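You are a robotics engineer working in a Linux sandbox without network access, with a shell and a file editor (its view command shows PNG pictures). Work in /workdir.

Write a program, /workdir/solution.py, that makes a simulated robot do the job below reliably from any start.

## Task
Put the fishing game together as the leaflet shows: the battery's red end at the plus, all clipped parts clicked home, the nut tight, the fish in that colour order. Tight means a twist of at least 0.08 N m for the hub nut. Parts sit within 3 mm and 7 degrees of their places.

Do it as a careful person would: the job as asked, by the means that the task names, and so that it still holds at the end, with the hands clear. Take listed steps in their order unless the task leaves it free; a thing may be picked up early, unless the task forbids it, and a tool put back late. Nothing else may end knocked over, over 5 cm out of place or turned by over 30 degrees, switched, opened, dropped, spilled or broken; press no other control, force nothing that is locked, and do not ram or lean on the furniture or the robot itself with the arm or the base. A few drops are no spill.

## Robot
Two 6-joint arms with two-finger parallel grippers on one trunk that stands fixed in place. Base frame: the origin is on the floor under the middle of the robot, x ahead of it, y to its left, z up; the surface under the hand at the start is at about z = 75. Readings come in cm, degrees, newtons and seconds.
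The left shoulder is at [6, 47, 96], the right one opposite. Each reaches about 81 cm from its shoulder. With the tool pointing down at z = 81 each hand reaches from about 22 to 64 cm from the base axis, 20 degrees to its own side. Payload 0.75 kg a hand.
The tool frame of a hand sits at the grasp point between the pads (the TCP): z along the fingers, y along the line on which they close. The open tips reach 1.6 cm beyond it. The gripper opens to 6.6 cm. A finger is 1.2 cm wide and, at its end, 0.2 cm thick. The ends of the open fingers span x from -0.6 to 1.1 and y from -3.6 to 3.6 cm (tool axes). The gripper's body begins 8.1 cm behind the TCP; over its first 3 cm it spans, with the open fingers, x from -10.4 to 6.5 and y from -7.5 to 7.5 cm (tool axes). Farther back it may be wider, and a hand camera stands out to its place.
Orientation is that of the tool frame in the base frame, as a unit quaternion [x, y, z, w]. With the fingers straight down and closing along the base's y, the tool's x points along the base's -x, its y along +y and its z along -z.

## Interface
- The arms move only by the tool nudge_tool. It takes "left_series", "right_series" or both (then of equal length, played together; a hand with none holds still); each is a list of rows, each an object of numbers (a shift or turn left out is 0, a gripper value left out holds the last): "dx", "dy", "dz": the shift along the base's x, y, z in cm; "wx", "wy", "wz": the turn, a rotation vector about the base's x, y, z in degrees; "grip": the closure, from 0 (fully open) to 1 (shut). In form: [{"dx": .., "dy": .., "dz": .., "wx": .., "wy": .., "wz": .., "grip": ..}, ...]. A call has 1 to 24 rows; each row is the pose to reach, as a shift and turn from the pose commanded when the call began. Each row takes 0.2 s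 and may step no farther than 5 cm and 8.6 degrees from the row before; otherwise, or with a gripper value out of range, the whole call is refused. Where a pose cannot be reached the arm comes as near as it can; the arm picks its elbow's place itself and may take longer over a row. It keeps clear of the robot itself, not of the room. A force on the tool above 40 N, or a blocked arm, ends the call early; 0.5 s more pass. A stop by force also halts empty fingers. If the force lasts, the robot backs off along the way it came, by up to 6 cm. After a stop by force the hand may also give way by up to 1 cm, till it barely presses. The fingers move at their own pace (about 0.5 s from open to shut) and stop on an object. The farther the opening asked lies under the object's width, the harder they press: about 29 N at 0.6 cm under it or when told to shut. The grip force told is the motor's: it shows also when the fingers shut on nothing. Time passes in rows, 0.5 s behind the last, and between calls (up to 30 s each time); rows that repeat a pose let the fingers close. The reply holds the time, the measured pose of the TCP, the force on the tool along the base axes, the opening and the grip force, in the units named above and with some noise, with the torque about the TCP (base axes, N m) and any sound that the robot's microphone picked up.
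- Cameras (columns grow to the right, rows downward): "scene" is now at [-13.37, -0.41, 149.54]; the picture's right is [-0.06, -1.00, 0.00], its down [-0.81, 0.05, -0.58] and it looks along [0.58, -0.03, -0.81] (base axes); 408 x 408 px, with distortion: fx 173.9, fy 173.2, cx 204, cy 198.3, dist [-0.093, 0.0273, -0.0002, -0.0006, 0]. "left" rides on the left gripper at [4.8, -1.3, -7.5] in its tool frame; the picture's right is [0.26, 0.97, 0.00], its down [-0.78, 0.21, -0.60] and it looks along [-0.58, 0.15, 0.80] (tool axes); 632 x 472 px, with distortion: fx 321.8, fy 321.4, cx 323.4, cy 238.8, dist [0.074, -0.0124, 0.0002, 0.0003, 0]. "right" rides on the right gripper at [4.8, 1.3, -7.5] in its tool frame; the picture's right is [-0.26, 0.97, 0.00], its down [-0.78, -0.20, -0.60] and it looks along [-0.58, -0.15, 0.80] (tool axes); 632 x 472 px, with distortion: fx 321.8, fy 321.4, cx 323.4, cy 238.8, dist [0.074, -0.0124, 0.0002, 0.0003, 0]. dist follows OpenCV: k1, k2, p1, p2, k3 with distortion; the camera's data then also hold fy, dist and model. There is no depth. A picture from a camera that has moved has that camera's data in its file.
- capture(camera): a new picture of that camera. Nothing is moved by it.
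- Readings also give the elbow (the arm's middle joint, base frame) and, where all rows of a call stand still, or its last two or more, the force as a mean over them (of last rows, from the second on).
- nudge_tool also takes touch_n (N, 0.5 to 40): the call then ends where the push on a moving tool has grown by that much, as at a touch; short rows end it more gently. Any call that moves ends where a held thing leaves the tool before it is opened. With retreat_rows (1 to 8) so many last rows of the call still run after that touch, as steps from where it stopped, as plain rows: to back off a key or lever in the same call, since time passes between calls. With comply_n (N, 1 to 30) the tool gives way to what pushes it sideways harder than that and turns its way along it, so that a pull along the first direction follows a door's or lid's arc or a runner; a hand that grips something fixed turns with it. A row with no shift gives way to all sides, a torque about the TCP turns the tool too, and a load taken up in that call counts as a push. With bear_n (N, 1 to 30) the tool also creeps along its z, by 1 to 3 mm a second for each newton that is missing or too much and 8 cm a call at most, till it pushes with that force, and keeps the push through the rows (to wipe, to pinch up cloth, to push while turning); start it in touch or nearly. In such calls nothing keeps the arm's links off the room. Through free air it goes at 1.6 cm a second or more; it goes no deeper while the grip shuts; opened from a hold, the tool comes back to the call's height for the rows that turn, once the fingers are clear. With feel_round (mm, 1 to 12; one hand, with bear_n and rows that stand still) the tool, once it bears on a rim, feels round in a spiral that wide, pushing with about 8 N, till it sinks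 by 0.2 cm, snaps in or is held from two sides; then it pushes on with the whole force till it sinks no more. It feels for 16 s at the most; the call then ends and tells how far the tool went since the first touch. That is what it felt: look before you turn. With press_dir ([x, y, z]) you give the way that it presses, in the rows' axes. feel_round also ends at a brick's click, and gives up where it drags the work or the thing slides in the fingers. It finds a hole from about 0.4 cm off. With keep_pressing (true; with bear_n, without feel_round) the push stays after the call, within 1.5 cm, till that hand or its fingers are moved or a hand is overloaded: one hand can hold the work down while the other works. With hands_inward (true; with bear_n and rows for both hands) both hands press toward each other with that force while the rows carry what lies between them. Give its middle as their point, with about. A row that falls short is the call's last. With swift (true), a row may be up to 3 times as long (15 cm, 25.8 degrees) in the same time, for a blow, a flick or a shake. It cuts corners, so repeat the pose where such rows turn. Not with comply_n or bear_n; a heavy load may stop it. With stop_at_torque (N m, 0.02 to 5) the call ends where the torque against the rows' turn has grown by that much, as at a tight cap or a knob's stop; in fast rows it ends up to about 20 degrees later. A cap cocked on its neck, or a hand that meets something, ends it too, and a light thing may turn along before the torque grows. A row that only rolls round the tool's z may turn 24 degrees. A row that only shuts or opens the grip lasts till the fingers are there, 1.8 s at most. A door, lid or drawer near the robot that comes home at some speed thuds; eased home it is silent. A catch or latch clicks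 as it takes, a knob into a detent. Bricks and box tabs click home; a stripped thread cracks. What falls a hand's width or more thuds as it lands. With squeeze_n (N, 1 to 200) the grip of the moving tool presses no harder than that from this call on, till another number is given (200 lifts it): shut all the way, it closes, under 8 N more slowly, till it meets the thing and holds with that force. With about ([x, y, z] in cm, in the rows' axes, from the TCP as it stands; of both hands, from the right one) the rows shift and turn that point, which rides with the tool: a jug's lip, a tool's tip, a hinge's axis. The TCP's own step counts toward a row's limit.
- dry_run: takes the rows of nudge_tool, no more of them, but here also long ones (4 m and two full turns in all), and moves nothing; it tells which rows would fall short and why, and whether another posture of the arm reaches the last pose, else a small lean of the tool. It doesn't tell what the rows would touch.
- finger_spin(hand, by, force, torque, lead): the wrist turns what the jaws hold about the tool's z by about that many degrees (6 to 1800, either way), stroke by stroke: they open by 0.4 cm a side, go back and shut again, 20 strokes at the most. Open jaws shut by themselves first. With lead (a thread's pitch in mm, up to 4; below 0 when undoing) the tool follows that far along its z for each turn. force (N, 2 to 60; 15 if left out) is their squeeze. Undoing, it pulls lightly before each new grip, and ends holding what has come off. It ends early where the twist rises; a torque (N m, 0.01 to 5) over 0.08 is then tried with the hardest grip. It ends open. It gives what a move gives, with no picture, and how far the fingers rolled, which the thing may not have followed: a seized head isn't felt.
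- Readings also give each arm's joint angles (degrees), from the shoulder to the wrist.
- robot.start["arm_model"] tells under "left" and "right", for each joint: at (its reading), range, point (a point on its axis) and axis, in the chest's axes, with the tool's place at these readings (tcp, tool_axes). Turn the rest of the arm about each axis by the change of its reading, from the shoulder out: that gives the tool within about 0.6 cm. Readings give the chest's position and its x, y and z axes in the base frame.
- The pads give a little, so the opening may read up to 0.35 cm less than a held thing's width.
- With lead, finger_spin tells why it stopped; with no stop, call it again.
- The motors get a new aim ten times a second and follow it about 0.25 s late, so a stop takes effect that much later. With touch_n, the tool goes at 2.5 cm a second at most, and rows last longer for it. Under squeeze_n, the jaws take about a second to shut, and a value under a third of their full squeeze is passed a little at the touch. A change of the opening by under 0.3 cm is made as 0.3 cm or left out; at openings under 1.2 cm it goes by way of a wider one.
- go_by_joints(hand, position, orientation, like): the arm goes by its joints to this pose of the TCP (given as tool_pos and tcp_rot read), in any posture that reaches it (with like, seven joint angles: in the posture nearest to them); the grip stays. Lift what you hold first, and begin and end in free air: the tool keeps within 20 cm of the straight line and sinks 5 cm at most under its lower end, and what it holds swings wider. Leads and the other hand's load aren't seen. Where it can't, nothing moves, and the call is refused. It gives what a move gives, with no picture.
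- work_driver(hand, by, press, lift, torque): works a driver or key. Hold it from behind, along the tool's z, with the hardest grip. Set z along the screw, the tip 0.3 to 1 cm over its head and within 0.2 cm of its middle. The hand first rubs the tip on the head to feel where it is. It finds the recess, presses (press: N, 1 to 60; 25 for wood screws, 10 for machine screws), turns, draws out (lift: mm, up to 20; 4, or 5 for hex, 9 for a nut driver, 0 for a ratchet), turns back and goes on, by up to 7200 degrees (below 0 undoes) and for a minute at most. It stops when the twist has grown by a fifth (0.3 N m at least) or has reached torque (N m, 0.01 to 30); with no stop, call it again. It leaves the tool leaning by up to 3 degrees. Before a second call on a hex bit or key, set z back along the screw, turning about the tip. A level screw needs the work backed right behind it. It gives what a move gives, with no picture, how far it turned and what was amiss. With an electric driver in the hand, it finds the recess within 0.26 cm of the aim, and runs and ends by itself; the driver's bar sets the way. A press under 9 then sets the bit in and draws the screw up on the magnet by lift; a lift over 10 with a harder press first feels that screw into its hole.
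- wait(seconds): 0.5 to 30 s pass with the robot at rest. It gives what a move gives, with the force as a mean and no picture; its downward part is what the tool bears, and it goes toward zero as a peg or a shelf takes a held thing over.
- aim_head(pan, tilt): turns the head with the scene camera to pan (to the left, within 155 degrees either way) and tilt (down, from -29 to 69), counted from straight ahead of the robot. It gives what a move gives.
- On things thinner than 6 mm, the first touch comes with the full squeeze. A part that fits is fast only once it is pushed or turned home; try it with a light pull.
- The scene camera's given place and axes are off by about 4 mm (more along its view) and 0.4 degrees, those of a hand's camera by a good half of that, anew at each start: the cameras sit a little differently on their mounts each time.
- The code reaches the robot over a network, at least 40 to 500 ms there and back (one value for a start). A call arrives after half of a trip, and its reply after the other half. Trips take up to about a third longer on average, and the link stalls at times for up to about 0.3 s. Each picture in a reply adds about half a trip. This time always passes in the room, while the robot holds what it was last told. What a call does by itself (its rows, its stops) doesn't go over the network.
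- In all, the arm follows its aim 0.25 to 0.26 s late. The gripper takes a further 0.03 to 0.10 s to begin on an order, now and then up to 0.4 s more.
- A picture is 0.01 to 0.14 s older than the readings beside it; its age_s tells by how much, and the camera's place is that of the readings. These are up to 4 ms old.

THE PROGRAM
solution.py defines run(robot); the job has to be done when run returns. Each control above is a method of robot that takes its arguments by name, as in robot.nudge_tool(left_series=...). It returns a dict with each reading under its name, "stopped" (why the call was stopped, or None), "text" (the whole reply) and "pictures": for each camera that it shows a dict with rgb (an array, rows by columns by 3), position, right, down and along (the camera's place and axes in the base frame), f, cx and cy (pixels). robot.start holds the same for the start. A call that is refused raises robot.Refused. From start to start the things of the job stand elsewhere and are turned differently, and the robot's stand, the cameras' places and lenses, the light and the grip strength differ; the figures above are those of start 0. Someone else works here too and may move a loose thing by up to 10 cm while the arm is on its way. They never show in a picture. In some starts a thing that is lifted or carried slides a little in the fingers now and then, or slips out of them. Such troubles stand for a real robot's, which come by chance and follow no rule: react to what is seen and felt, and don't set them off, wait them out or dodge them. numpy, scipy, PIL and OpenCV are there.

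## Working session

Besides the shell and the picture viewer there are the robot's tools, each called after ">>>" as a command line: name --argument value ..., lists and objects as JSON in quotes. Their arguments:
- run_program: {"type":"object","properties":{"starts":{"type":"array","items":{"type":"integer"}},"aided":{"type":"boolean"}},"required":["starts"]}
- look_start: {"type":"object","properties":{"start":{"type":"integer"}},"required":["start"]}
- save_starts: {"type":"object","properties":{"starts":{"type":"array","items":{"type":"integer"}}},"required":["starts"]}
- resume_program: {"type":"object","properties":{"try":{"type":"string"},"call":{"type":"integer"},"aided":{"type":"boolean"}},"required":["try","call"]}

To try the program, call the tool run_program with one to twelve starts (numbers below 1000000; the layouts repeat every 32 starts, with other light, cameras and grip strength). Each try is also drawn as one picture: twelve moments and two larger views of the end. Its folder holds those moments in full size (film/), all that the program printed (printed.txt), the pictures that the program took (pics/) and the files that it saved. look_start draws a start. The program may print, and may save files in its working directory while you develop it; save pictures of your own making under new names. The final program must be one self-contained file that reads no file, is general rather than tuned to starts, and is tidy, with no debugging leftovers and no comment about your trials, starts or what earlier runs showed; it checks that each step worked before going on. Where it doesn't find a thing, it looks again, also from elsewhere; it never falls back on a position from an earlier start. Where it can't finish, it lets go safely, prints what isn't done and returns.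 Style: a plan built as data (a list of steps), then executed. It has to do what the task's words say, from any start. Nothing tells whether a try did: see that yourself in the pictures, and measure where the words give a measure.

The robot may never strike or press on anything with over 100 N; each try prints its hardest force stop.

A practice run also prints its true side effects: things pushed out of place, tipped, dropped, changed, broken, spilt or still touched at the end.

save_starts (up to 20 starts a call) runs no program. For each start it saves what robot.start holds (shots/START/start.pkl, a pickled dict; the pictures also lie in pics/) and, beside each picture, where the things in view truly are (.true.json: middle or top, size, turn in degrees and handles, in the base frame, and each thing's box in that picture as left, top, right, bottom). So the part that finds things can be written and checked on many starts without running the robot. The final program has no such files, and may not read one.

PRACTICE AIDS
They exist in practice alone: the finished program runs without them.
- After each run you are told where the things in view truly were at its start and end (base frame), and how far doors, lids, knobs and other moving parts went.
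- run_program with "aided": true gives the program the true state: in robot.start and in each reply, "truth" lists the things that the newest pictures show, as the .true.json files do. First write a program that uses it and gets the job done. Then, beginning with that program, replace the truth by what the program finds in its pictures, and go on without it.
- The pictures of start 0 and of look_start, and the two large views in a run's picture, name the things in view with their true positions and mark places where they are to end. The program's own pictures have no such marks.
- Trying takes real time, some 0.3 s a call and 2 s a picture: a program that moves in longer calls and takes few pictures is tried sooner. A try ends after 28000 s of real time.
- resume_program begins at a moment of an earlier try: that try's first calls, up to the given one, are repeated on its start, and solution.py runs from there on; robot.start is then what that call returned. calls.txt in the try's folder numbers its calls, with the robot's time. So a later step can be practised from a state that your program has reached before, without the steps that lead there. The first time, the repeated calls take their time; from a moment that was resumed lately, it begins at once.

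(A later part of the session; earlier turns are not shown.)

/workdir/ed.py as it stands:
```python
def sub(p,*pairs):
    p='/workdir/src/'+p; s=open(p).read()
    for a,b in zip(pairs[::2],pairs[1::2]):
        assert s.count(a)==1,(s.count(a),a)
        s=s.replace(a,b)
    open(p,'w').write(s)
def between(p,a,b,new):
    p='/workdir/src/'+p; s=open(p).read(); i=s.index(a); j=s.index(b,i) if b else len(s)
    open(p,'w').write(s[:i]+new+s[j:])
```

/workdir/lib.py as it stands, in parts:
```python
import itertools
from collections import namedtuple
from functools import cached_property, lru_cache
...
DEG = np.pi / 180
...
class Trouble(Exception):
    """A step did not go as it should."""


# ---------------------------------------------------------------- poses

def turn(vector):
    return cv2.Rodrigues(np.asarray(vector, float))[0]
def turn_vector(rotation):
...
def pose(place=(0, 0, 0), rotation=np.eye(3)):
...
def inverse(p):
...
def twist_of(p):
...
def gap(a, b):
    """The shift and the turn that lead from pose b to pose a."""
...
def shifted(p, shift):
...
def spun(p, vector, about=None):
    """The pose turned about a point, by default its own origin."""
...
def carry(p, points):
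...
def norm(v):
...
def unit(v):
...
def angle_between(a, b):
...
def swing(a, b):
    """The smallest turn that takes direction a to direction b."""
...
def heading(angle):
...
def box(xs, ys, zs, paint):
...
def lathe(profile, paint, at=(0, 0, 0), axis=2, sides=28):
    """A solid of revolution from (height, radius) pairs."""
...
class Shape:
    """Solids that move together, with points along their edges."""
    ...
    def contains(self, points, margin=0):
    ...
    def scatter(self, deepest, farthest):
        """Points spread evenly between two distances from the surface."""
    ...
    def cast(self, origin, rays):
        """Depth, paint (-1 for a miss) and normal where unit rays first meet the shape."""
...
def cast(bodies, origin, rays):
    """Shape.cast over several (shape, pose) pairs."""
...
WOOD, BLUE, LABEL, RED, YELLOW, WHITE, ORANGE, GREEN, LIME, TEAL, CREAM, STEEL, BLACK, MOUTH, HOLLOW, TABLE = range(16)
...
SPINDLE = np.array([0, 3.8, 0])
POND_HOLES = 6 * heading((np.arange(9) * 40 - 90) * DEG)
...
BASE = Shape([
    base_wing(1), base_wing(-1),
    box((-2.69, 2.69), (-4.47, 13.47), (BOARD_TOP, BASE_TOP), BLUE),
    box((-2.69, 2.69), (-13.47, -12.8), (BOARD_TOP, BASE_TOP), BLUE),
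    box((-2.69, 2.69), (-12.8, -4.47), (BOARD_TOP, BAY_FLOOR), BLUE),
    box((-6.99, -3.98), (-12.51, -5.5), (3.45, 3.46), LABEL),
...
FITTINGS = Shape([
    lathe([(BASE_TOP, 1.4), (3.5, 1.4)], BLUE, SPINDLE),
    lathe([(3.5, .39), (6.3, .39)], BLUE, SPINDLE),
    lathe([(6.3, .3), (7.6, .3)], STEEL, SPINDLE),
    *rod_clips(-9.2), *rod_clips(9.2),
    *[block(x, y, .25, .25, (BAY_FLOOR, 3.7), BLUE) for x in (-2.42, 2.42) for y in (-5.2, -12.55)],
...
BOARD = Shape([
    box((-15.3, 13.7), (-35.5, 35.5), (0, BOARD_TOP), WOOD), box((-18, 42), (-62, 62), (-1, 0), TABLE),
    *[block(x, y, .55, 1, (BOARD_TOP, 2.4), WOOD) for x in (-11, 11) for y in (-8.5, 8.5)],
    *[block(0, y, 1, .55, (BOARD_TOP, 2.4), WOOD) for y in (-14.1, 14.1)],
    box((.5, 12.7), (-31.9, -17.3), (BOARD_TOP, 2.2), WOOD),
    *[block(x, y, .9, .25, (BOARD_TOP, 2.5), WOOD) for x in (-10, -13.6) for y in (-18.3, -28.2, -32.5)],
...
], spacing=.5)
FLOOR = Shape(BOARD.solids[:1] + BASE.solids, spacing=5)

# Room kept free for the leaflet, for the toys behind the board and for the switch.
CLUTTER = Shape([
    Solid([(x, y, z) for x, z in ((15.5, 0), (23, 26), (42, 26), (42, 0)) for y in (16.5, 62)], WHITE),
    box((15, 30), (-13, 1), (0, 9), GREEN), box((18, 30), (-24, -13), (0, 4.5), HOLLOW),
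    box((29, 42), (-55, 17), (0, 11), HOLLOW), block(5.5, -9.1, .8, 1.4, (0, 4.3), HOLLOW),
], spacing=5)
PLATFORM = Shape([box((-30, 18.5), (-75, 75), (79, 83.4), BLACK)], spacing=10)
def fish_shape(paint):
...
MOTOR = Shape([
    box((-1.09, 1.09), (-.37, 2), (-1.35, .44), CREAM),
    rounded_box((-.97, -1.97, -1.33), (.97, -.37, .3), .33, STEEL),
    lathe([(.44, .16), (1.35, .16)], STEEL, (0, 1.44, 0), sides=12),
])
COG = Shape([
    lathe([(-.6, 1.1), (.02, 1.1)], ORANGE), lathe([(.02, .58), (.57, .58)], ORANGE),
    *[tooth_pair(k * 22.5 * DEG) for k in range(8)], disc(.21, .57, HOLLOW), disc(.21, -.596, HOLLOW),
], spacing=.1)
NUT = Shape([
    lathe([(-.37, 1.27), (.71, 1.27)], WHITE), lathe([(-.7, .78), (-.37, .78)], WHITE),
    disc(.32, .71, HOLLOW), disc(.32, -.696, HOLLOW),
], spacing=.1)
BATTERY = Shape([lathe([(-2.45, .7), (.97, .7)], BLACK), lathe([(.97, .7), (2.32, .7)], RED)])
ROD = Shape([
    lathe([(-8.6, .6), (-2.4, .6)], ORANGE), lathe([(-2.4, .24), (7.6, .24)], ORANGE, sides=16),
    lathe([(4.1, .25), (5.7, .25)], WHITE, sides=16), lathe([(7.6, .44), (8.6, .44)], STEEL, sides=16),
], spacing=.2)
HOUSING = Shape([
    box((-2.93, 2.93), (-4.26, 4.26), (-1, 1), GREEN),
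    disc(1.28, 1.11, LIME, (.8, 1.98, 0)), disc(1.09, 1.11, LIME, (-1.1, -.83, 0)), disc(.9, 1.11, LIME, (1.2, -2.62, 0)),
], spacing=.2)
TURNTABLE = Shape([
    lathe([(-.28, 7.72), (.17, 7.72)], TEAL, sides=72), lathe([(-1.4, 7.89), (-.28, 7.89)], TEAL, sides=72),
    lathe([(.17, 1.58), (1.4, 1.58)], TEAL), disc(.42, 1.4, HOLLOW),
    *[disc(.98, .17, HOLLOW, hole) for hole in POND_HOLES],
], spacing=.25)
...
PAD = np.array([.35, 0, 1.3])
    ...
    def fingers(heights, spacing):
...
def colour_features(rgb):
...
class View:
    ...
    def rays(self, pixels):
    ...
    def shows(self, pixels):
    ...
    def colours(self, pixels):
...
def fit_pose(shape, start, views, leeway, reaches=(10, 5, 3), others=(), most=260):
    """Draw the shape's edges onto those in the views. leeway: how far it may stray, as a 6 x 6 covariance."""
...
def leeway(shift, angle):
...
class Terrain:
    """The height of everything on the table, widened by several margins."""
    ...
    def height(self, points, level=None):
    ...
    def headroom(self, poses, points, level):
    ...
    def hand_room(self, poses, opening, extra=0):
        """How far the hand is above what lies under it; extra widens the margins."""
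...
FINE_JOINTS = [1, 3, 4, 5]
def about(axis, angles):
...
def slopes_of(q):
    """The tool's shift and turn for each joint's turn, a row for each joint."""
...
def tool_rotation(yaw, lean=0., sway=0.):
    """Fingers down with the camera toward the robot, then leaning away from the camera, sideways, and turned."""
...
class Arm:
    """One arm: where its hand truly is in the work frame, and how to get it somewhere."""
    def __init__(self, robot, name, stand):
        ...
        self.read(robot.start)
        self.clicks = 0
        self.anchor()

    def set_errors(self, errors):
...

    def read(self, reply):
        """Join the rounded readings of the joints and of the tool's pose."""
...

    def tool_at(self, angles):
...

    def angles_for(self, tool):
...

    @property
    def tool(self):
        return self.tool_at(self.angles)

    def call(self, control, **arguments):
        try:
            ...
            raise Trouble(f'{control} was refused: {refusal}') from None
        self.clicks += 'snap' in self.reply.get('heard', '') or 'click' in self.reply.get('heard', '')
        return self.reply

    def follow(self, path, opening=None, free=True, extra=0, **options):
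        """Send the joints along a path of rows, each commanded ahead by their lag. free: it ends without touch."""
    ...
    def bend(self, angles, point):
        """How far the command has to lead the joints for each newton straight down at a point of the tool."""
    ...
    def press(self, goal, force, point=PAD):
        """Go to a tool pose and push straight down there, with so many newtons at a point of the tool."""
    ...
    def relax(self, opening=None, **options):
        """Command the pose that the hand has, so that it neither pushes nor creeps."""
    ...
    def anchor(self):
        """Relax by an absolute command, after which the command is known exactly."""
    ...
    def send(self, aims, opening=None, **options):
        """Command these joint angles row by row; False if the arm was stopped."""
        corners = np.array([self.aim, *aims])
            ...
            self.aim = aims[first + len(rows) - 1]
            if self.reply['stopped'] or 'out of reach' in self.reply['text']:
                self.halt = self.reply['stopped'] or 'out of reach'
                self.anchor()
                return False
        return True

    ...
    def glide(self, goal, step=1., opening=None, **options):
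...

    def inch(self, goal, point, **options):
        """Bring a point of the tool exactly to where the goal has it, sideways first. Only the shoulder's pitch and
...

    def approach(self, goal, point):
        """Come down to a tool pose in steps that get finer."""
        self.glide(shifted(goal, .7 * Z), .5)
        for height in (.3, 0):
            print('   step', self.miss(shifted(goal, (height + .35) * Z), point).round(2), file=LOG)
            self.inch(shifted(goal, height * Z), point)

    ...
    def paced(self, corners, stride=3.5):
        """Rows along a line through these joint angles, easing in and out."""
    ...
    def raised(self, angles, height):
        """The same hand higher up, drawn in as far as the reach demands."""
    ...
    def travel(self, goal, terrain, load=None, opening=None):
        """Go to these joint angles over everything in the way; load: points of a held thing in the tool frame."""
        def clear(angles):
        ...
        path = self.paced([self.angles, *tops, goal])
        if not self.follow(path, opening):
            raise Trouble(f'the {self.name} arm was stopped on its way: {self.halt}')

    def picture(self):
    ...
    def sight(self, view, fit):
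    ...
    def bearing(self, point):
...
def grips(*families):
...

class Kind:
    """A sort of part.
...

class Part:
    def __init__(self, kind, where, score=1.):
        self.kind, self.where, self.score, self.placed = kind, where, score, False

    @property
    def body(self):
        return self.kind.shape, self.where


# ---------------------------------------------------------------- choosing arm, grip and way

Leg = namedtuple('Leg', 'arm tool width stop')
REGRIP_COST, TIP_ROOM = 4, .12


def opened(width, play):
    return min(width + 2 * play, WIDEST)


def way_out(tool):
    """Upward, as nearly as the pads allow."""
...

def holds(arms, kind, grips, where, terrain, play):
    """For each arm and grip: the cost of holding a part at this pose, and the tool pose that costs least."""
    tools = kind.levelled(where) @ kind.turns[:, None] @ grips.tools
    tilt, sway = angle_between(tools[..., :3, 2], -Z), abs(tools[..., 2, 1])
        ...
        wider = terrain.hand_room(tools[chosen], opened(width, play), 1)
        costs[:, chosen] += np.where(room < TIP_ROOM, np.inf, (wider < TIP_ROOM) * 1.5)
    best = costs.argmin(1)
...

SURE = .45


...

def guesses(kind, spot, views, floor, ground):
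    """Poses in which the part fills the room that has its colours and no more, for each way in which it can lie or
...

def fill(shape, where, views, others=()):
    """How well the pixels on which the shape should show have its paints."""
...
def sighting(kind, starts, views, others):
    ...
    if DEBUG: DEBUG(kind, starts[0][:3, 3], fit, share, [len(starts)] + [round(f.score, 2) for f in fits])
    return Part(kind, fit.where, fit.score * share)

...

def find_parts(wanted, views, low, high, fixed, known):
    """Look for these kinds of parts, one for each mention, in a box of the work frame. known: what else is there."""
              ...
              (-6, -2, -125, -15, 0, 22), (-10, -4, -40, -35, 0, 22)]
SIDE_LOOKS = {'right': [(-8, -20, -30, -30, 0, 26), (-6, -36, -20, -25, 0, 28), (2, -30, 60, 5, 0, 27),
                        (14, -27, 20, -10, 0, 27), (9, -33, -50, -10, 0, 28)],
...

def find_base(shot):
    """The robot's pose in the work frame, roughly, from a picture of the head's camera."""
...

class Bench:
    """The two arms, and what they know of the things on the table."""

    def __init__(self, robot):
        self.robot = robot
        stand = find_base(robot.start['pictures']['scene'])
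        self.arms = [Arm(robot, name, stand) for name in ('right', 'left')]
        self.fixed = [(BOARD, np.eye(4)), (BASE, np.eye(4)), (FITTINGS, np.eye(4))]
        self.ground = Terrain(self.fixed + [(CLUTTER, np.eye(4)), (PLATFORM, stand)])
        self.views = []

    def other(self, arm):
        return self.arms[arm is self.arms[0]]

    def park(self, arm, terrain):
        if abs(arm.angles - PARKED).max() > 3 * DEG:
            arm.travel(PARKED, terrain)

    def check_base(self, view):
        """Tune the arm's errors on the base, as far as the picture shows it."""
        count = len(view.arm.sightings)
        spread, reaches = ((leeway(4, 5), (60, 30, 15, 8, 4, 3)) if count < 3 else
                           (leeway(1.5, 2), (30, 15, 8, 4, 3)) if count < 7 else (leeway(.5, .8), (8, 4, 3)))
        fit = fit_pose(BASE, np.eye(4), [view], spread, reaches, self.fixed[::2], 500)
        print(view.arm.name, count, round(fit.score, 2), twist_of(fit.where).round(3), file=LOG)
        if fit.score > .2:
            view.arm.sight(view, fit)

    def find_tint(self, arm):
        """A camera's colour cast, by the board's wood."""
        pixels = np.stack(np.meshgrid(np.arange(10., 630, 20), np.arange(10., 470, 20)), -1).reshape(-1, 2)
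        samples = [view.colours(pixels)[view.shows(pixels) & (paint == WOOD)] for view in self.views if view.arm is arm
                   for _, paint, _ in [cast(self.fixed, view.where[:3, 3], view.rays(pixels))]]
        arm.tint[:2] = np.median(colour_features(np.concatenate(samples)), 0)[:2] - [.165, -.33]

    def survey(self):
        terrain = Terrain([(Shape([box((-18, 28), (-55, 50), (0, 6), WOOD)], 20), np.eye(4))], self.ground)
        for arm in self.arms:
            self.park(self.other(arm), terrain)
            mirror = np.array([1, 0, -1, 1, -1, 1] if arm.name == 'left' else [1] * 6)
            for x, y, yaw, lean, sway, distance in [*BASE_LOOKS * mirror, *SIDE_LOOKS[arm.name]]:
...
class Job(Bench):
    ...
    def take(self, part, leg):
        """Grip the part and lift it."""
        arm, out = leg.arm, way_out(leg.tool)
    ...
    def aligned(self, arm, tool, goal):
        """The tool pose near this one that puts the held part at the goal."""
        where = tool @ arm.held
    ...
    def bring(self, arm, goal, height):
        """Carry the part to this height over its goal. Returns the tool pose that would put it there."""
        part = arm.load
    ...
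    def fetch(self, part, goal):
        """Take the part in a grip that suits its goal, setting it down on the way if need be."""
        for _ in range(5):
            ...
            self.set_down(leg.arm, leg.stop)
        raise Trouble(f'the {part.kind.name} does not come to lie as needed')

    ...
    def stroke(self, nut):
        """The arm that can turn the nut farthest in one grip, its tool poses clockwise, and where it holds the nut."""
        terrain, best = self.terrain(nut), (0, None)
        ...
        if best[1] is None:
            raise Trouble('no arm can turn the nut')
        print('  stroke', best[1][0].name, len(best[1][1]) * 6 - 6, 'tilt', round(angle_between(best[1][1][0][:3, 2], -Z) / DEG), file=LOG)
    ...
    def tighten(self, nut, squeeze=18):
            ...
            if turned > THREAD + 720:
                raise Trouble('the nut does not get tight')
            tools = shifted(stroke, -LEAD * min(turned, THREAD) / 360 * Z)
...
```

```bash
cd /workdir
grep -v "step\|in hand" runs/030_start10/log.txt | cut -c1-190 | sed -n '92,135p;160,215p'
```

```text
  TAP 0 [0. 0.] [-0.2   0.09  4.2 ] [-0.04  0.05  3.57] rim 4.05 [-7.5, 10.5, -0.3]
  PRESS [-0.01  0.04  0.01] 0 [6.3, -9.0, 11.6]
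  at [-0.04  3.86  4.98]
  refit turntable 0.77 [-0.05  0.07 -0.01] [-0.05  3.87  4.94]
  truth (array([0. , 3.9, 5. ]), -90.0, 0)
===== nut 410.0
leg nut left cost 0.0 0.0 tilt 0 None
  refit nut 0.81 [0.02 0.06 0.01] [-7.69 17.66  2.14]
  at part [ 0.06 -0.14  0.1 ]
  width 2.48
  tool for [0.]
  base 0.72 [-0.01  0.05  0.01] 0.25
  on [ 0.06 -0.14  0.56] [-5.9, 10.3, 4.1]
  TAP 0 [0. 0.] [-0.16  0.16  0.6 ] [ 0.08 -0.13  0.53] rim 0.6 [2.0, -0.9, 9.9]
  base 0.74 [-0.03  0.04  0.  ] 0.25
  TAP 1 [0. 0.] [-0.1   0.13  0.71] [ 0.09 -0.16  0.57] rim 0.6 [-2.6, 4.1, 6.6]
  base 0.72 [-0.03  0.03  0.  ] 0.26
  TAP 2 [0. 0.] [ 0.07 -0.09  1.07] [ 0.1  -0.06  0.32] rim 0.6 [0.5, -1.0, 3.7]
  PRESS [0.03 0.03 0.02] 0 [-2.2, 1.0, -2.8]
  at [0.02 3.87 7.73]
  refit nut 0.73 [0.   0.08 0.02] [0.   3.88 7.72]
  truth (array([0. , 3.9, 7.7]), -91.0, 0)
  stroke right 312 tilt 0
  grip [-0.01  0.07  0.11] 2.51 16.9
  turned 312 [0.01 0.08 0.25] 2.51 twist 0.16 [-2.2, -4.8, 7.9] 489.5 []
       [(array([0. , 3.8, 7.6]), -41.0, 0)] [(array([0. , 3.8, 5. ]), -90.0, 0)]
  grip [-0.03  0.03 -0.03] 2.46 16.1
  turned 624 [-0.03  0.    0.08] 2.46 twist 0.12 [-4.8, -5.8, 7.2] 524.1 []
       [(array([0. , 3.8, 7.5]), 7.0, 0)] [(array([0. , 3.8, 5. ]), -90.0, 0)]
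  grip [0.03 0.1  0.18] 2.48 17.5
  turned 936 [-0.    0.13  0.28] 2.48 twist 0.15 [2.6, 4.0, 3.6] 559.8 []
       [(array([0. , 3.8, 7.4]), 56.0, 0)] [(array([0. , 3.8, 5. ]), -90.0, 0)]
  grip [-0.1  -0.03  0.05] 2.48 17.4
  turned 1248 [ 0.01 -0.01  0.14] 2.48 twist 0.12 [0.1, -1.9, 2.9] 595.0 []
       [(array([0. , 3.8, 7.4]), 102.0, 0)] [(array([0. , 3.8, 5. ]), -90.0, 0)]
  grip [-0.04  0.04  0.1 ] 2.46 16.4
  turned 1560 [-0.03 -0.02  0.19] 2.46 twist 0.15 [-2.4, -3.8, 2.5] 630.0 []
       [(array([0. , 3.8, 7.3]), 151.0, 0)] [(array([0. , 3.8, 5. ]), -90.0, 0)]
  grip [-0.01  0.02  0.14] 2.51 15.9
  turned 1872 [0.02 0.09 0.22] 2.51 twist 0.09 [-4.8, -7.6, 2.1] 663.7 []
       [(array([0. , 3.8, 7.2]), -160.0, 0)] [(array([0. , 3.8, 5. ]), -90.0, 0)]
  grip [-0.1  -0.03  0.15] 2.46 17.1
  turned 2010 [0.06 0.26 0.17] 2.46 twist 0.15 [2.6, 2.5, -1.8] 689.2 []
       [(array([0. , 3.8, 7.1]), 62.0, 0)] [(array([0. , 3.8, 5. ]), -90.0, 0)]
  PRESS [ 0.01 -0.01 -0.05] 0 [-4.2, -4.7, 5.6]
  at [-0.01 -2.12  5.55]
  refit red fish 0.54 [ 0.05 -0.04  0.02] [ 0.03 -2.16  5.62]
  truth (array([ 0. , -2.1,  5.6]), -90.0, 0)
===== yellow fish 778.3
leg yellow fish right cost 0.0 0.0 tilt 0 None
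  refit yellow fish 0.53 [0.01 0.01 0.02] [  2.23 -19.02   3.13]
  at part [-0.17 -0.11 -0.1 ]
  width 2.43
  tool for [0.]
  base 0.7 [-0.04 -0.    0.  ] 0.09
  TAP 0 [0. 0.] [0.1  0.04 1.53] [-0.07 -0.04  0.8 ] rim 1.2 [-7.0, -9.7, 1.7]
  PRESS [-0.05 -0.02 -0.09] 0 [-0.4, -0.2, 4.2]
  at [ 3.76 -0.73  5.51]
  refit yellow fish 0.47 [-0.07 -0.04  0.01] [ 3.76 -0.74  5.61]
  truth (array([ 3.7, -0.7,  5.6]), -90.0, 0)
===== white fish 803.8
leg white fish right cost 0.0 0.0 tilt 0 None
  refit white fish 0.68 [-0.    0.    0.02] [ 11.03 -24.61   3.14]
  at part [-0.14  0.02 -0.1 ]
  width 2.43
  tool for [0.]
  base 0.71 [-0.03 -0.03 -0.  ] 0.13
  TAP 0 [0. 0.] [ 0.02 -0.02  1.56] [0.08 0.11 0.89] rim 1.2 [1.7, 2.7, 2.4]
  PRESS [ 0.06  0.1  -0.08] 0 [-4.2, -7.6, 5.2]
  at [5.9  2.91 5.6 ]
  refit white fish 0.5 [0.02 0.07 0.01] [5.89 2.93 5.61]
  truth (array([5.9, 2.9, 5.6]), -15.0, 0)
===== red fish 832.0
leg red fish right cost 0.1 0.2 tilt 9 None
  refit red fish 0.53 [ 0.01 -0.02  0.01] [  2.27 -30.27   3.14]
  at part [-0.19 -0.07 -0.23]
  width 2.43
  tool for [0.1]
  base 0.67 [-0.09  0.01 -0.01] 0.12
  TAP 0 [0. 0.] [ 0.01 -0.05  1.55] [0.05 0.11 0.99] rim 1.2 [2.3, 2.1, 4.0]
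  PRESS [-0.04  0.03 -0.1 ] 0 [-6.0, -10.7, 5.0]
  at [5.08 6.93 5.5 ]
  refit red fish 0.51 [-0.08 -0.04  0.01] [5.05 6.86 5.61]
  truth (array([5.1, 6.9, 5.6]), -165.0, 0)
===== rod 859.0
leg rod right cost 0.0 0.0 tilt 0 None
  refit rod 0.63 [0.04 0.03 0.01] [ -9.94 -25.     2.51]
  at part [-0.04 -0.   -0.03]
  width 1.05
  tool for [0.]
  base 0.56 [-0.04 -0.01  0.  ] 0.09
  TAP 0 [0. 0.] [ 0.05 -0.01  0.4 ] [0.04 0.08 0.16] rim 0.1 [-3.8, -2.3, 6.0]
  PRESS [0.04 0.09 0.03] 1 [-0.3, 1.1, 29.5]
  at [ 9.21 -0.94  4.64]
  refit rod 0.68 [0.02 0.23 0.01] [ 9.22 -0.87  4.61]
  truth (array([ 9.2, -1. ,  4.6]), -90.0, 1)
```

```bash
cd /workdir && ls runs/030_start10 runs/030_start10/film | head -40; tail -3 runs/030_start10/calls.txt; python3 - <<'E'
import rec,glob,os
for d in sorted(glob.glob('runs/02*')+glob.glob('runs/01[4-9]*')):
    if not os.path.exists(d+'/rec.pkl'): continue
    L=rec.load(d[5:]); n=[(i,k['stop_at_torque'],r['stopped']) for i,(m,k,r) in enumerate(L) if 'stop_at_torque' in k]
    st=[(i,r['stopped']) for i,(m,k,r) in enumerate(L) if r.get('stopped')]
    print(d,n[:6],st[:4])
L=rec.load('030_start10')
print([ (i,r['heard']) for i,(m,k,r) in enumerate(L) if r.get('heard')])
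print(L[20][2]['text'])
E
```

```text
runs/030_start10:
calls.txt
film
film.png
log.txt
pics
printed.txt
rec.pkl
shots.pkl
shots.png
solution.py

runs/030_start10/film:
00_109s.png
01_135s.png
02_175s.png
03_206s.png
04_244s.png
05_302s.png
06_358s.png
07_445s.png
08_526s.png
09_623s.png
10_772s.png
11_887s.png
509 885.0 s nudge_tool
510 886.6 s nudge_tool
511 887.0 s capture
runs/014_start10 [] []
runs/015_start10 [] []
runs/016_start10 [] []
runs/017_start10 [] []
runs/018_start10 [] []
runs/019_start10 [] []
runs/020_start10 [] [(30, 'stopped in row 3 (right hand): it sank and bears again, or is held from two sides; the commanded pose is now the measured one'), (47, 'stopped in row 3 (right hand): it sank and bears again, or is held from two sides; the commanded pose is now the measured one'), (69, 'stopped in row 3 (left hand): it sank and bears again, or is held from two sides; the commanded pose is now the measured one'), (89, 'stopped in row 3 (right hand): it sank and bears again, or is held from two sides; the commanded pose is now the measured one')]
runs/021_start10 [] [(6, 'stopped in row 5 (right hand): the force on the tool passed its limit at 44 N (the readings are from after the stop); the commanded pose is now the measured one'), (35, 'stopped in row 4 (left hand): the force on the tool passed its limit at 45 N (the readings are from after the stop); the commanded pose is now the measured one')]
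runs/022_start10 [] []
runs/023_start10 [] []
runs/024_start10 [] [(37, 'the twist at the wrist rose to the torque asked for'), (39, 'the arm has no room for the strokes'), (41, 'the arm has no room for the strokes'), (43, 'the arm has no room for the strokes')]
runs/025_start10 [] []
runs/026_start10 [] [(129, 'stopped in row 2 (left hand): the held thing left the tool; the commanded pose is now the measured one'), (138, 'stopped in row 9 (left hand): the held thing left the tool; the commanded pose is now the measured one')]
runs/027_start10 [] []
runs/028_start10 [] []
runs/029_start10 [] [(107, 'stopped in row 10 (right hand): the force on the tool passed its limit at 40 N (the readings are from after the stop); the commanded pose is now the measured one'), (116, 'stopped in row 10 (right hand): the force on the tool passed its limit at 43 N (the readings are from after the stop); the commanded pose is now the measured one'), (141, 'stopped in row 10 (right hand): the force on the tool passed its limit at 40 N (the readings are from after the stop); the commanded pose is now the measured one')]
[(34, 'snap'), (66, 'snap'), (150, 'snap'), (169, 'snap'), (450, 'snap')]
time: 148.4
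left_tool_pos: [30.23, 47.08, 116.36]
left_tcp_rot: [0.0, 0.996, -0.003, 0.093]
left_force: [4.5, 0.1, 3.5]
left_torque: [0.06, -0.05, -0.07]
left_width: 1.97
left_grasp_force: 0.0
left_joint angles: [-0.5, -25.6, 0.0, 95.5, 0.4, 99.5, -0.5]
left_elbow: [-1.59, 46.92, 125.59]
right_tool_pos: [30.01, -47.18, 116.1]
right_tcp_rot: [0.0, 0.996, -0.003, 0.091]
right_force: [1.7, -0.6, 0.7]
right_torque: [-0.03, 0.03, 0.0]
right_width: 6.59
right_grasp_force: 0.1
right_joint angles: [-0.3, -26.0, 0.0, 96.2, -0.2, 99.5, -0.5]
right_elbow: [-1.8, -47.01, 125.57]
left joints allow a turn about the tool's z of: [170.0, -170.0]
chest position: [0.0, 0.0, 96.0]
chest axes: [[1.0, 0.0, 0.0], [0.0, 1.0, 0.0], [0.0, 0.0, 1.0]]
head pan, tilt: [-0.4, 46.3]
```

```bash
cd /workdir && cat > t29.py <<'E'
from tools import *
ims=[]
for s,z in ((2,1.),(2,2.5),(18,1.),(18,2.5)):
    b,T,_=survey(s); V=best_views(b.views,np.array([19.,-19,2]),3); ims.append(ortho(V,22,-19,z,10,15,.06,2))
grid(ims,'v/a.png',2,rot=False)
E
python3 t29.py
```

```text
(no output)
```

View /workdir/v/a.png

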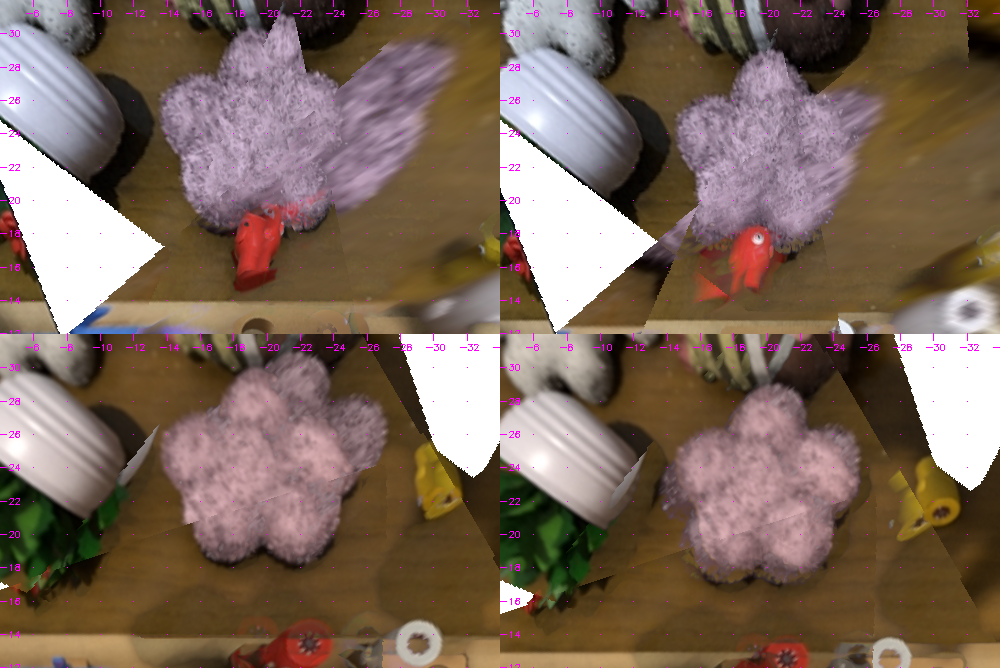

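```bash
cd /workdir && cp -r src /tmp/src_old && python3 - <<'E'
from ed import *
sub('b_shapes.py',"box((18, 30), (-24, -13), (0, 4.5), HOLLOW),","lathe([(0, 4.6), (2, 4.6), (3.3, 3.6)], HOLLOW, (22.9, -19.8, 0)),")
# ---- kinds
between('e_parts.py',"class Kind:","class Part:",'''# How a part is spotted: its paints, the first being that of the patch which gives it away; how far along its z that
# patch lies, and its radius; the tilts (about its y) at which it lies; how far it may lean; how many guesses to keep
# for each of these; and changes of pose that leave its bulk much the same.
Marks = namedtuple('Marks', 'paints middle radius lies leans guesses twins')
ITSELF, END_FOR_END = [np.eye(4)], pose(rotation=about(1, np.array([0, np.pi])))


class Kind:
    """A sort of part. rests: the tilts (about its y) at which it can be set down; fold: how many turns about its z
    leave it alike, 0 for a round part."""

    def __init__(self, name, shape, fold, rests, marks, grips):
        self.name, self.shape, self.fold, self.marks, self.grips = name, shape, fold, marks, grips
        self.round, self.mark = not fold, marks.middle * Z
        self.span = norm(shape.corners - self.mark).max()
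        self.turns = pose(rotation=about(2, np.arange(1 if fold else 24) * 15 * DEG))
        self.rests = [self.resting(about(1, tilt * DEG)) for tilt in rests]
        self.points = shape.points[::len(shape.points) // 150 + 1]

    def resting(self, rotation):
        return pose(-Z * (self.shape.corners @ rotation[2]).min(), rotation)

    def plain(self, where):
        """Of the poses that look the same, a round part's with its y level, another's that is turned least."""
        axis = where[:3, 2]
        if self.fold:
            alike = where @ pose(rotation=about(2, np.arange(self.fold) * 2 * np.pi / self.fold))
            return alike[alike[:, 0, 0].argmax()]
        if abs(axis[2]) > .995:
            return where
        level = unit(np.cross(Z, axis))
        return pose(where[:3, 3], np.c_[np.cross(level, axis), level, axis])

    def unlikeness(self, poses, other):
        """The angle by which poses differ from another."""
        return angle_between(poses[..., :3, 2], other[:3, 2]) if self.round else norm(gap(poses, other)[..., 3:])


ANY_LEAN, HALF_LEANS, SIDE_LEANS = range(-180, 180, 10), range(0, 181, 10), range(40, 141, 10)
KINDS = {kind.name: kind for kind in [
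    Kind('battery', BATTERY, 0, [90], Marks((RED, BLACK), 1.65, .8, [90], 0, 1, ITSELF),
         grips(([0 * Z], Y, 1.4, SIDE_LEANS))),
    Kind('motor', MOTOR, 1, [0, 90, -90], Marks((STEEL, CREAM), -.45, 1.4, [0, 90, -90], 180, 2, ITSELF),
         grips(([(0, .5, -.3), (0, .9, -.1)], X, 2.2, ANY_LEAN), ([(0, 0, -.55), (0, 0, -.3)], Y, 4, ANY_LEAN))),
    Kind('cog', COG, 0, [0, 90], Marks((ORANGE,), -.15, 1, [0, 86], 180, 1, END_FOR_END),
         grips(([-.2 * Z, -.05 * Z, .1 * Z, -.4 * Z], Y, 2.4, HALF_LEANS))),
    Kind('housing', HOUSING, 1, [0], Marks((GREEN, LIME), 0, 3, [0], 45, 1, pose(rotation=about(2, np.array([0, np.pi])))),
         grips(([.1 * Z, .5 * Z], X, 5.9, range(-50, 51, 10)))),
    Kind('turntable', TURNTABLE, 9, [0], Marks((TEAL,), -.6, 7, [0], 0, 1, pose(rotation=about(2, np.arange(5) * 8 * DEG))),
         grips(*[([.8 * Z], heading(a * DEG), 3.2, range(0, 51, 10)) for a in range(0, 360, 15)])),
    Kind('nut', NUT, 0, [0, 90], Marks((WHITE,), .1, 1.2, [0, 86], 180, 1, END_FOR_END),
         grips(([.2 * Z, .4 * Z], Y, 2.6, HALF_LEANS))),
    *[Kind(f'{name} fish', fish_shape(paint), 0, [0, 90], Marks((paint,), .3, 1.3, [0, 86], 180, 1, END_FOR_END),
           grips(([.6 * Z, 1.1 * Z], Y, 2.6, HALF_LEANS)))
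      for name, paint in (('red', RED), ('yellow', YELLOW), ('white', WHITE))],
    Kind('rod', ROD, 0, [90], Marks((ORANGE,), -5.5, 1.2, [90], 0, 1, shifted(np.eye(4), np.outer([-1, 0, 1], Z))),
         grips(([-5.35 * Z], Y, 1.2, SIDE_LEANS))),
]}


''')
between('e_parts.py',"class Part:","# ---------------------------------------------------------------- choosing",'''class Part:
    """One part, where it is, and how well the pictures agreed with that."""

    def __init__(self, kind, where, score):
        self.kind, self.where, self.score = kind, where, score
        self.placed = self.clicked = False

    @property
    def body(self):
        return self.kind.shape, self.where

    @property
    def place(self):
        return self.where[:3, 3]

    def sits(self, goal):
        return norm(self.place - goal[:3, 3]) < .3 and self.kind.unlikeness(self.where, goal) < 7 * DEG


''')
sub('e_parts.py',"kind.levelled(where)","kind.plain(where)")
# ---- finding
between('ef_finding.py',"def guesses(","def fill(",'''def guesses(kind, spot, views, ground):
    """Poses in which the part fills the room that has its colours and no more, for each way in which it can lie or
    lean. It lies no lower than on the bare board and no higher than on the ground with all that stands there."""
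    marks, rng = kind.marks, np.random.default_rng(0)
    cell, reach = max(.2, kind.span / 40), np.array([kind.span + 2, kind.span + 2, 4.5])
    grid = np.pad(votes(views, spot - reach, spot + reach, cell, marks.paints)[1].max(-1), 1)
    inner, shell = kind.shape.inner, kind.shape.scatter(.1, .6)
    strides = .4 + .12 * kind.shape.size * (kind.span > 5)

    def rises(poses):
        return [-terrain.headroom(poses, kind.points, None) for terrain in (BARE, ground)]

    def filling(poses, points):
        index = ((carry(poses, points) - spot + reach) / cell + 1.5).astype(int).clip(0, np.subtract(grid.shape, 1))
        return grid[index[..., 0], index[..., 1], index[..., 2]].mean(-1)

    def search(attitudes, count, axes):
        poses = pose(spot + rng.normal(size=(len(attitudes), 3)) * [.3, .3, 1] - attitudes @ kind.mark, attitudes)
        for scale, spare in ((1, 3), (.7, 2), (.5, 1), (.3, 1), (.15, 1), (0, 1)):
            poses = shifted(poses, np.clip(0, *rises(poses))[:, None] * Z)
            merits = filling(poses, inner) - filling(poses, shell)
            poses, kept = poses[np.argsort(-merits)], []
            while len(poses) and len(kept) < count * spare:
                kept.append(poses[0])
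                poses = poses[kind.unlikeness(poses, poses[0]) > 35 * DEG]
            twists = rng.normal(size=(50, 6)) * scale * (np.arange(50) > 0)[:, None]
            marked = np.array(kept)[:, None] @ shifted(np.eye(4), kind.mark + twists[:, :3] * strides)
            turns = Rotation.from_rotvec(twists[:, 3:] * axes * min(.3, .5 / kind.span)).as_matrix()
            poses = (pose(marked[..., :3, 3], turns @ marked[..., :3, :3]) @ pose(-kind.mark)).reshape(-1, 4, 4)
        return [(merits.max(), where) for where in kept]

    yaws = about(2, np.arange(0, 360, 3) * DEG)
    found = [guess for tilt in marks.lies for guess in search(yaws @ about(1, tilt * DEG), marks.guesses, Z)]
    if marks.leans:
        attitudes = Rotation.random(400 * marks.guesses, 0).as_matrix()
        found += search(attitudes[attitudes[:, 2, 2] > np.cos(marks.leans * DEG)], 2 * marks.guesses, 1)
    least = max(.6 * max(merit for merit, _ in found), .12)
    for where in [where @ twin for merit, where in found if merit > least for twin in marks.twins]:
        lowest, highest = rises(where)
        for rise in np.linspace(lowest, highest, min(int((highest - lowest) / .5 + 1.5), 4)):
            yield shifted(where, rise * Z)


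''')
sub('ef_finding.py',"SURE = .45","SURE = .45\nBARE = Terrain([(Shape(BOARD.solids[:1] + BASE.solids, spacing=5), np.eye(4))])","Part(kind, fit.where, fit.score","Part(kind, kind.plain(fit.where), fit.score")
sub('b_shapes.py',"FLOOR = Shape(BOARD.solids[:1] + BASE.solids, spacing=5)\n","")
between('ef_finding.py',"def find_parts(",None,'''def pick(sightings, wanted, known, least):
    """The best sightings, no more of a kind than wanted and none in the room of another."""
    found, wanted = [], list(wanted)
    for one in sorted(sightings, key=lambda one: -one.score):
        if one.score > least and one.kind in wanted and not any(overlap(one.body, other.body) for other in known + found):
            wanted.remove(one.kind)
            found.append(one)
    return found


def sightings(wanted, views, low, high, fixed, known):
    """Where these kinds of parts may be in a box of the work frame. known: the other parts."""
    kinds = sorted(dict.fromkeys(wanted), key=lambda kind: -kind.span)
    paints = sorted({kind.marks.paints[0] for kind in kinds})
    cells, vote = votes(views, low, high, .5, paints)
    ground, seen = Terrain(fixed + [part.body for part in known]), []
    vote *= ((cells[..., 2] > BARE.height(cells)) & (cells[..., 2] < ground.height(cells, 2) + 3.5))[..., None]
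    for kind in kinds:
        spots = patches(cells, vote[..., paints.index(kind.marks.paints[0])], kind.marks.radius)
        tried = 0
        for spot in spots:
            sure = pick(seen, wanted, known, SURE)
            if tried == 10 or [one.kind for one in sure].count(kind) == wanted.count(kind):
                break
            seeing = best_views(views, spot, 6)
            taken = any(one.kind.shape.contains(carry(inverse(one.where), spot[None]), .3) for one in known + sure
                        if one.kind.marks.paints[0] in (*kind.marks.paints, WHITE, STEEL))
            starts = [] if taken or len(seeing) < 2 else list(guesses(kind, spot, seeing, ground))
            if starts:
                seen.append(sighting(kind, starts, seeing[:4], fixed + [one.body for one in known + sure]))
                tried += 1
    return seen


''')
# ---- arm
sub('d_arm.py',"        self.clicks = 0\n        self.anchor()","        self.load, self.clicks = None, 0\n        self.anchor()",
"""    def read(self, reply):""",'''    def follow_base(self, where):
        """The base was seen at this pose, where the work frame has to have it at its origin."""
        self.stand = inverse(where) @ self.stand
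        self.set_errors(self.errors)

    def read(self, reply):''',
"""        self.clicks += 'snap' in self.reply.get('heard', '') or 'click' in self.reply.get('heard', '')
""","""        if self.load and any(sound in self.reply.get('heard', '') for sound in ('snap', 'click')):
            self.clicks += 1
""".replace("if self.load and any","if any"),
'''            if self.reply['stopped'] or 'out of reach' in self.reply['text']:
                self.halt = self.reply['stopped'] or 'out of reach'
                self.anchor()
                return False
''','''            stopped = self.reply['stopped']
            if stopped or 'out of reach' in self.reply['text']:
                print('  STOP', stopped, [l for l in self.reply['text'].splitlines() if 'reach' in l], file=LOG)
                self.anchor()
                if stopped and not ('stop_at_torque' in options and 'torque' in stopped):
                    raise Trouble(f'the {self.name} arm {stopped}')
                return False
''','"""Command these joint angles row by row; False if the arm was stopped."""','"""Command these joint angles row by row; False if the arm fell short or felt the torque asked for."""',
"""        if not self.follow(path, opening):
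            raise Trouble(f'the {self.name} arm was stopped on its way: {self.halt}')""","""        if not (self.follow(path, opening) or self.follow(self.paced([self.angles, tops[1], goal]), opening)):
            raise Trouble(f'the {self.name} arm does not get where it should')""")
between('d_arm.py',"    def inch(self","    def approach(",'''    def fine_turns(self, angles, point, shift, roll=0.):
        """The turns of the joints that shift a point of the tool and roll it. Only the shoulder's pitch and the
        wrist take part: the other joints stick and jump, so they are left at rest."""
        tool, slopes = self.tool_at(angles), slopes_of(angles + self.errors[:6])[FINE_JOINTS]
        shifts, turns = slopes[:, :3] @ self.frame[:3, :3].T, slopes[:, 3:] @ self.frame[:3, :3].T
        out = np.zeros(6)
        out[FINE_JOINTS] = np.linalg.solve(np.c_[shifts + np.cross(turns, tool[:3, :3] @ point), turns @ tool[:3, 2]].T,
                                           np.r_[shift, roll])
        return out

    def inch(self, goal, point, **options):
        """Bring a point of the tool exactly to where the goal has it, sideways first."""
        path, end, drop = [self.angles], carry(goal, point[None])[0], self.miss(goal, point)[2]
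        for share in np.linspace(1, 0, int(abs(drop) / .25) + 2)[1:]:
            tool = self.tool_at(path[-1])
            path.append(path[-1] + self.fine_turns(path[-1], point, end - share * drop * Z - carry(tool, point[None])[0],
                                                   gap(goal, tool)[3:] @ tool[:3, 2]))
        self.direction[[0, 2]] = 0
        return self.follow(np.array(path[1:]), **options)

    def rub(self, shift, point):
        """Shift a point of the tool slowly, and keep the push that it has."""
        self.send(self.aim + np.linspace(0, self.fine_turns(self.angles, point, shift), 4)[1:])

''')
sub('d_arm.py',"        for height in (.3, 0):\n            print('   step', self.miss(shifted(goal, (height + .35) * Z), point).round(2), file=LOG)\n","        for height in (.3, 0):\n")
# ---- bench
between('f_bench.py',"SIDE_LOOKS = ","def find_base",'''SIDE_LOOKS = {'right': [(-13, -22, -45, -10, 0, 25), (-14, -36, -20, -10, 0, 24), (-8, -30, -15, -10, 0, 23),
                        (3, -34, -80, -40, 0, 23), (22, -33, 35, -40, 0, 22), (2, -38, 100, 20, 0, 30)],
              'left': [(-18, 6, -10, -10, 0, 30), (-16, 12, -40, -10, 0, 24), (-8, 40, -100, 15, 0, 29),
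                       (-14, 28, 30, -20, 0, 22), (0, 30, 65, -40, 0, 25), (-16, 20, 90, -10, 0, 22)]}
# Turn, lean and sway of the looks round one thing.
ROUND_LOOKS = [(-60, 0, -15), (0, -20, 0), (60, 0, 15)]
TABLE_TOP = np.array([-20, -54, 0]), np.array([32, 54, 9])


''')
between('f_bench.py',"class Bench:",None,'''class Bench:
    """The two arms, and what they know of the things on the table."""

    def __init__(self, robot, wanted):
        self.robot, self.wanted, self.parts = robot, wanted, []
        stand = self.find_stand()
        self.arms = [Arm(robot, name, stand) for name in ('right', 'left')]
        self.fixed = [(BOARD, np.eye(4)), (BASE, np.eye(4)), (FITTINGS, np.eye(4))]
        self.ground = Terrain(self.fixed + [(CLUTTER, np.eye(4)), (PLATFORM, stand)])

    def find_stand(self):
        """Where the robot stands. If the base is not seen at once, the arms make way and the head looks about."""
        stand = find_base(self.robot.start['pictures']['scene'])
        for pan, tilt in ((0, 52), (15, 45), (-15, 45), (0, 62)):
            if stand is not None:
                break
            for name in ('right', 'left'):
                arm = Arm(self.robot, name, np.eye(4))
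                arm.follow(arm.paced([arm.angles, PARKED]))
            self.robot.aim_head(pan=pan, tilt=tilt)
            stand = find_base(self.robot.capture(camera='scene')['pictures']['scene'])
        if stand is None:
            raise Trouble('the base of the game is not to be seen')
        return stand

    def terrain(self, without=None):
        bodies = [part.body for part in self.parts if part is not without]
        return Terrain(bodies + [(UNKNOWN, np.eye(4))] * bool(self.missing()), self.ground)

    def missing(self):
        return list((Counter(self.wanted) - Counter(part.kind for part in self.parts)).elements())

    def around(self, part):
        """What may hide the part or lie behind it."""
        return self.fixed + [other.body for other in self.parts if other is not part and norm(other.place - part.place) < 14]

    def park(self, arm):
        if abs(arm.angles - PARKED).max() > 3 * DEG:
            arm.travel(PARKED, self.terrain())

    def make_way(self, arm):
        self.park(self.arms[arm is self.arms[0]])

    def look(self, arm, looks, height=2):
        """Take pictures, one for each look that the arm can reach."""
        self.make_way(arm)
        terrain = self.terrain()
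        for x, y, yaw, lean, sway, distance in looks:
            target = np.array([x, y, height])
            angles = arm.viewpoint(target, arm.bearing(target) + yaw * DEG, lean * DEG, distance, terrain, sway * DEG)
            if angles is not None:
                arm.travel(angles, terrain)
                yield arm.picture()

    def look_round(self, point, distance):
        arm = min(self.arms, key=lambda arm: norm(arm.frame[:3, 3] - point))
        return list(self.look(arm, [(*point[:2], *look, distance) for look in ROUND_LOOKS], point[2]))

    def check_base(self, view):
        """Tune the arm's errors on the base, as far as the picture shows it."""
        count = len(view.arm.sightings)
        spread, reaches = ((leeway(4, 5), (60, 30, 15, 8, 4, 3)) if count < 3 else
                           (leeway(1.5, 2), (30, 15, 8, 4, 3)) if count < 7 else (leeway(.5, .8), (8, 4, 3)))
        fit = fit_pose(BASE, np.eye(4), [view], spread, reaches, self.fixed[::2], 500)
        print(view.arm.name[0], round(fit.score, 2), end='; ', file=LOG)
        if fit.score > .2:
            view.arm.sight(view, fit)

    def find_tint(self, arm, views):
        """A camera's colour cast, by the board's wood."""
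        pixels = np.stack(np.meshgrid(np.arange(10., 630, 20), np.arange(10., 470, 20)), -1).reshape(-1, 2)
        samples = [view.colours(pixels)[view.shows(pixels) & (paint == WOOD)] for view in views
                   for _, paint, _ in [cast(self.fixed, view.where[:3, 3], view.rays(pixels))]]
        arm.tint[:2] = np.median(colour_features(np.concatenate(samples)), 0)[:2] - [.165, -.33]

    def survey(self, turn_by):
        """Pictures of the whole table. They also tune an arm that has not seen enough of the base yet."""
        views = []
        for arm in self.arms:
            mirror = np.array([1, 0, -1, 1, -1, 1] if arm.name == 'left' else [1] * 6)
            looks = np.r_[BASE_LOOKS * mirror, SIDE_LOOKS[arm.name]] + [0, 0, turn_by, 0, 0, 0]
            tuning, own = not arm.tuned, []
            for view in self.look(arm, looks):
                own.append(view)
                if tuning:
                    self.check_base(view)
            if tuning and arm.tuned:
                for view in own:
                    arm.place(view)
                self.find_tint(arm, own)
            views += own * arm.tuned
        return views

    def spot(self, views, low, high):
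        """Add the missing parts that these views show in a box. Doubtful and small ones get a closer look first."""
        seen, likely = sightings(self.missing(), views, low, high, self.fixed, self.parts), []
        self.parts += [one for one in pick(seen, self.missing(), self.parts, SURE) if one.kind.name not in FICKLE]
        for _ in range(3):
            for one in pick(seen, self.missing(), self.parts, .15):
                if pick([one], self.missing(), self.parts, 0):
                    mark = carry(one.where, one.kind.mark[None])[0]
                    reach = np.array([one.kind.marks.radius + 3] * 2 + [4])
                    close = self.look_round(mark, 15 + one.kind.span)
                    near = sightings(self.missing(), close, mark - reach, mark + reach, self.fixed, self.parts)
                    print('closer', one.kind.name, one.place.round(1), round(one.score, 2), len(close), [(p.kind.name, p.place.round(1).tolist(), round(float(p.score), 2)) for p in near], file=LOG)
                    DEBUG('closer', one, close)
                    self.parts += pick(near, self.missing(), self.parts, SURE)
                    seen, likely = [other for other in seen if norm(other.place - one.place) > 2], likely + near
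        self.parts += pick(likely, self.missing(), self.parts, .27)
        DEBUG('stock', self, views)

    def take_stock(self, near=None):
        """Find the missing parts: about where one was last, then all over the table, and again from elsewhere."""
        if near is not None:
            near = np.r_[near[:2], 2]
            self.spot(self.look_round(near, 32), np.maximum(near - 14, TABLE_TOP[0]), np.minimum(near + 14, TABLE_TOP[1]))
        for turn_by in (0, 35, -35):
            if self.missing() or not all(arm.tuned for arm in self.arms):
                self.spot(self.survey(turn_by), *TABLE_TOP)
        if not all(arm.tuned for arm in self.arms):
            raise Trouble('the hand cameras do not see the base')


''')
sub('f_bench.py',"TABLE_TOP = np","FICKLE = 'cog', 'nut', 'motor'\nUNKNOWN = Shape([box((-18, 28), (-55, 50), (0, 6), WOOD)], 20)\nTABLE_TOP = np")
sub('a_geometry.py',"from collections import namedtuple","from collections import Counter, namedtuple")
sub('d_arm.py',"    def call(self, control","    @property\n    def tuned(self):\n        return len(self.sightings) > 6\n\n    def call(self, control")
E
cat > src/g_job.py <<'E'
# ---------------------------------------------------------------- taking and carrying

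FIXTURE = Shape(BASE.solids + FITTINGS.solids, spacing=.2)
FINGERTIPS = np.array([.35, 0, 1.6])
# How far a held part may be from where it is thought to be (in tool axes), sitting firm or having slid.
SITTING = ((leeway([.15, .04, .06], [2, 5, 2]), (16, 8, 4, 3)), (leeway([.4, .06, .5], [4, 20, 4]), (30, 16, 8, 4, 3)))


class Hands(Bench):
    """Taking parts, looking at them and setting them down."""

    def refit(self, part, view, spread):
        """Fit a part anew where it is thought to be."""
        shape, others = part.kind.shape, self.around(part)
        fit = fit_pose(shape, part.where, [view], spread, (14, 7, 4, 3), others)
        share = fill(shape, fit.where, [view], others)
        print('  refit', part.kind.name, round(fit.score, 2), round(share, 2), (fit.where - part.where)[:3, 3].round(2), fit.where[:3, 3].round(2), round(part.kind.unlikeness(fit.where, part.where) / DEG), DEBUG('refit', view, [(shape, fit.where)], part), file=LOG)
        if fit.score < .22 or share < .45:
            raise Trouble(f'the {part.kind.name} is not where it should be')
        part.where = fit.where

    def take(self, part, leg):
        """Grip the part and lift it."""
        arm, out, planned = leg.arm, way_out(leg.tool), part.where
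        self.make_way(arm)
        terrain = self.terrain(part)
        play = next((p for p in (1, .7) if terrain.hand_room(leg.tool, opened(leg.width, p), 1) > TIP_ROOM), .4)
        arm.travel(arm.angles_for(shifted(leg.tool, 4 * out)), self.terrain(), opening=opened(leg.width, play))
        upright = part.kind.round and abs(planned[2, 2]) > .99
        self.refit(part, arm.picture(), leeway([.4, .4, .04], [1, 1, .1 if upright else 6]))
        tool = part.where @ inverse(planned) @ leg.tool
        arm.glide(shifted(tool, 2 * out))
        arm.inch(tool, PAD, free=False)
        for _ in range(2):
            if norm(arm.miss(tool, PAD) * [1, 1, 1.3]) > .27:
                print('  off part', arm.miss(tool, PAD).round(2), arm.reply[arm.name + '_force'], file=LOG)
                arm.inch(shifted(tool, .6 * Z), PAD)
                arm.inch(tool, PAD, free=False)
        if arm.miss(tool, PAD)[2] < -.5:
            raise Trouble(f'the fingers do not get down round the {part.kind.name}')
        arm.grip(0, squeeze_n=200)
        print('  at part', arm.miss(tool, PAD).round(2), 'width', arm.opening, file=LOG)
        if not .7 * leg.width < arm.opening < leg.width + .45:
            arm.grip(opened(leg.width, play))
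            raise Trouble(f'the fingers have not got the {part.kind.name}')
        arm.held = inverse(arm.tool) @ part.where
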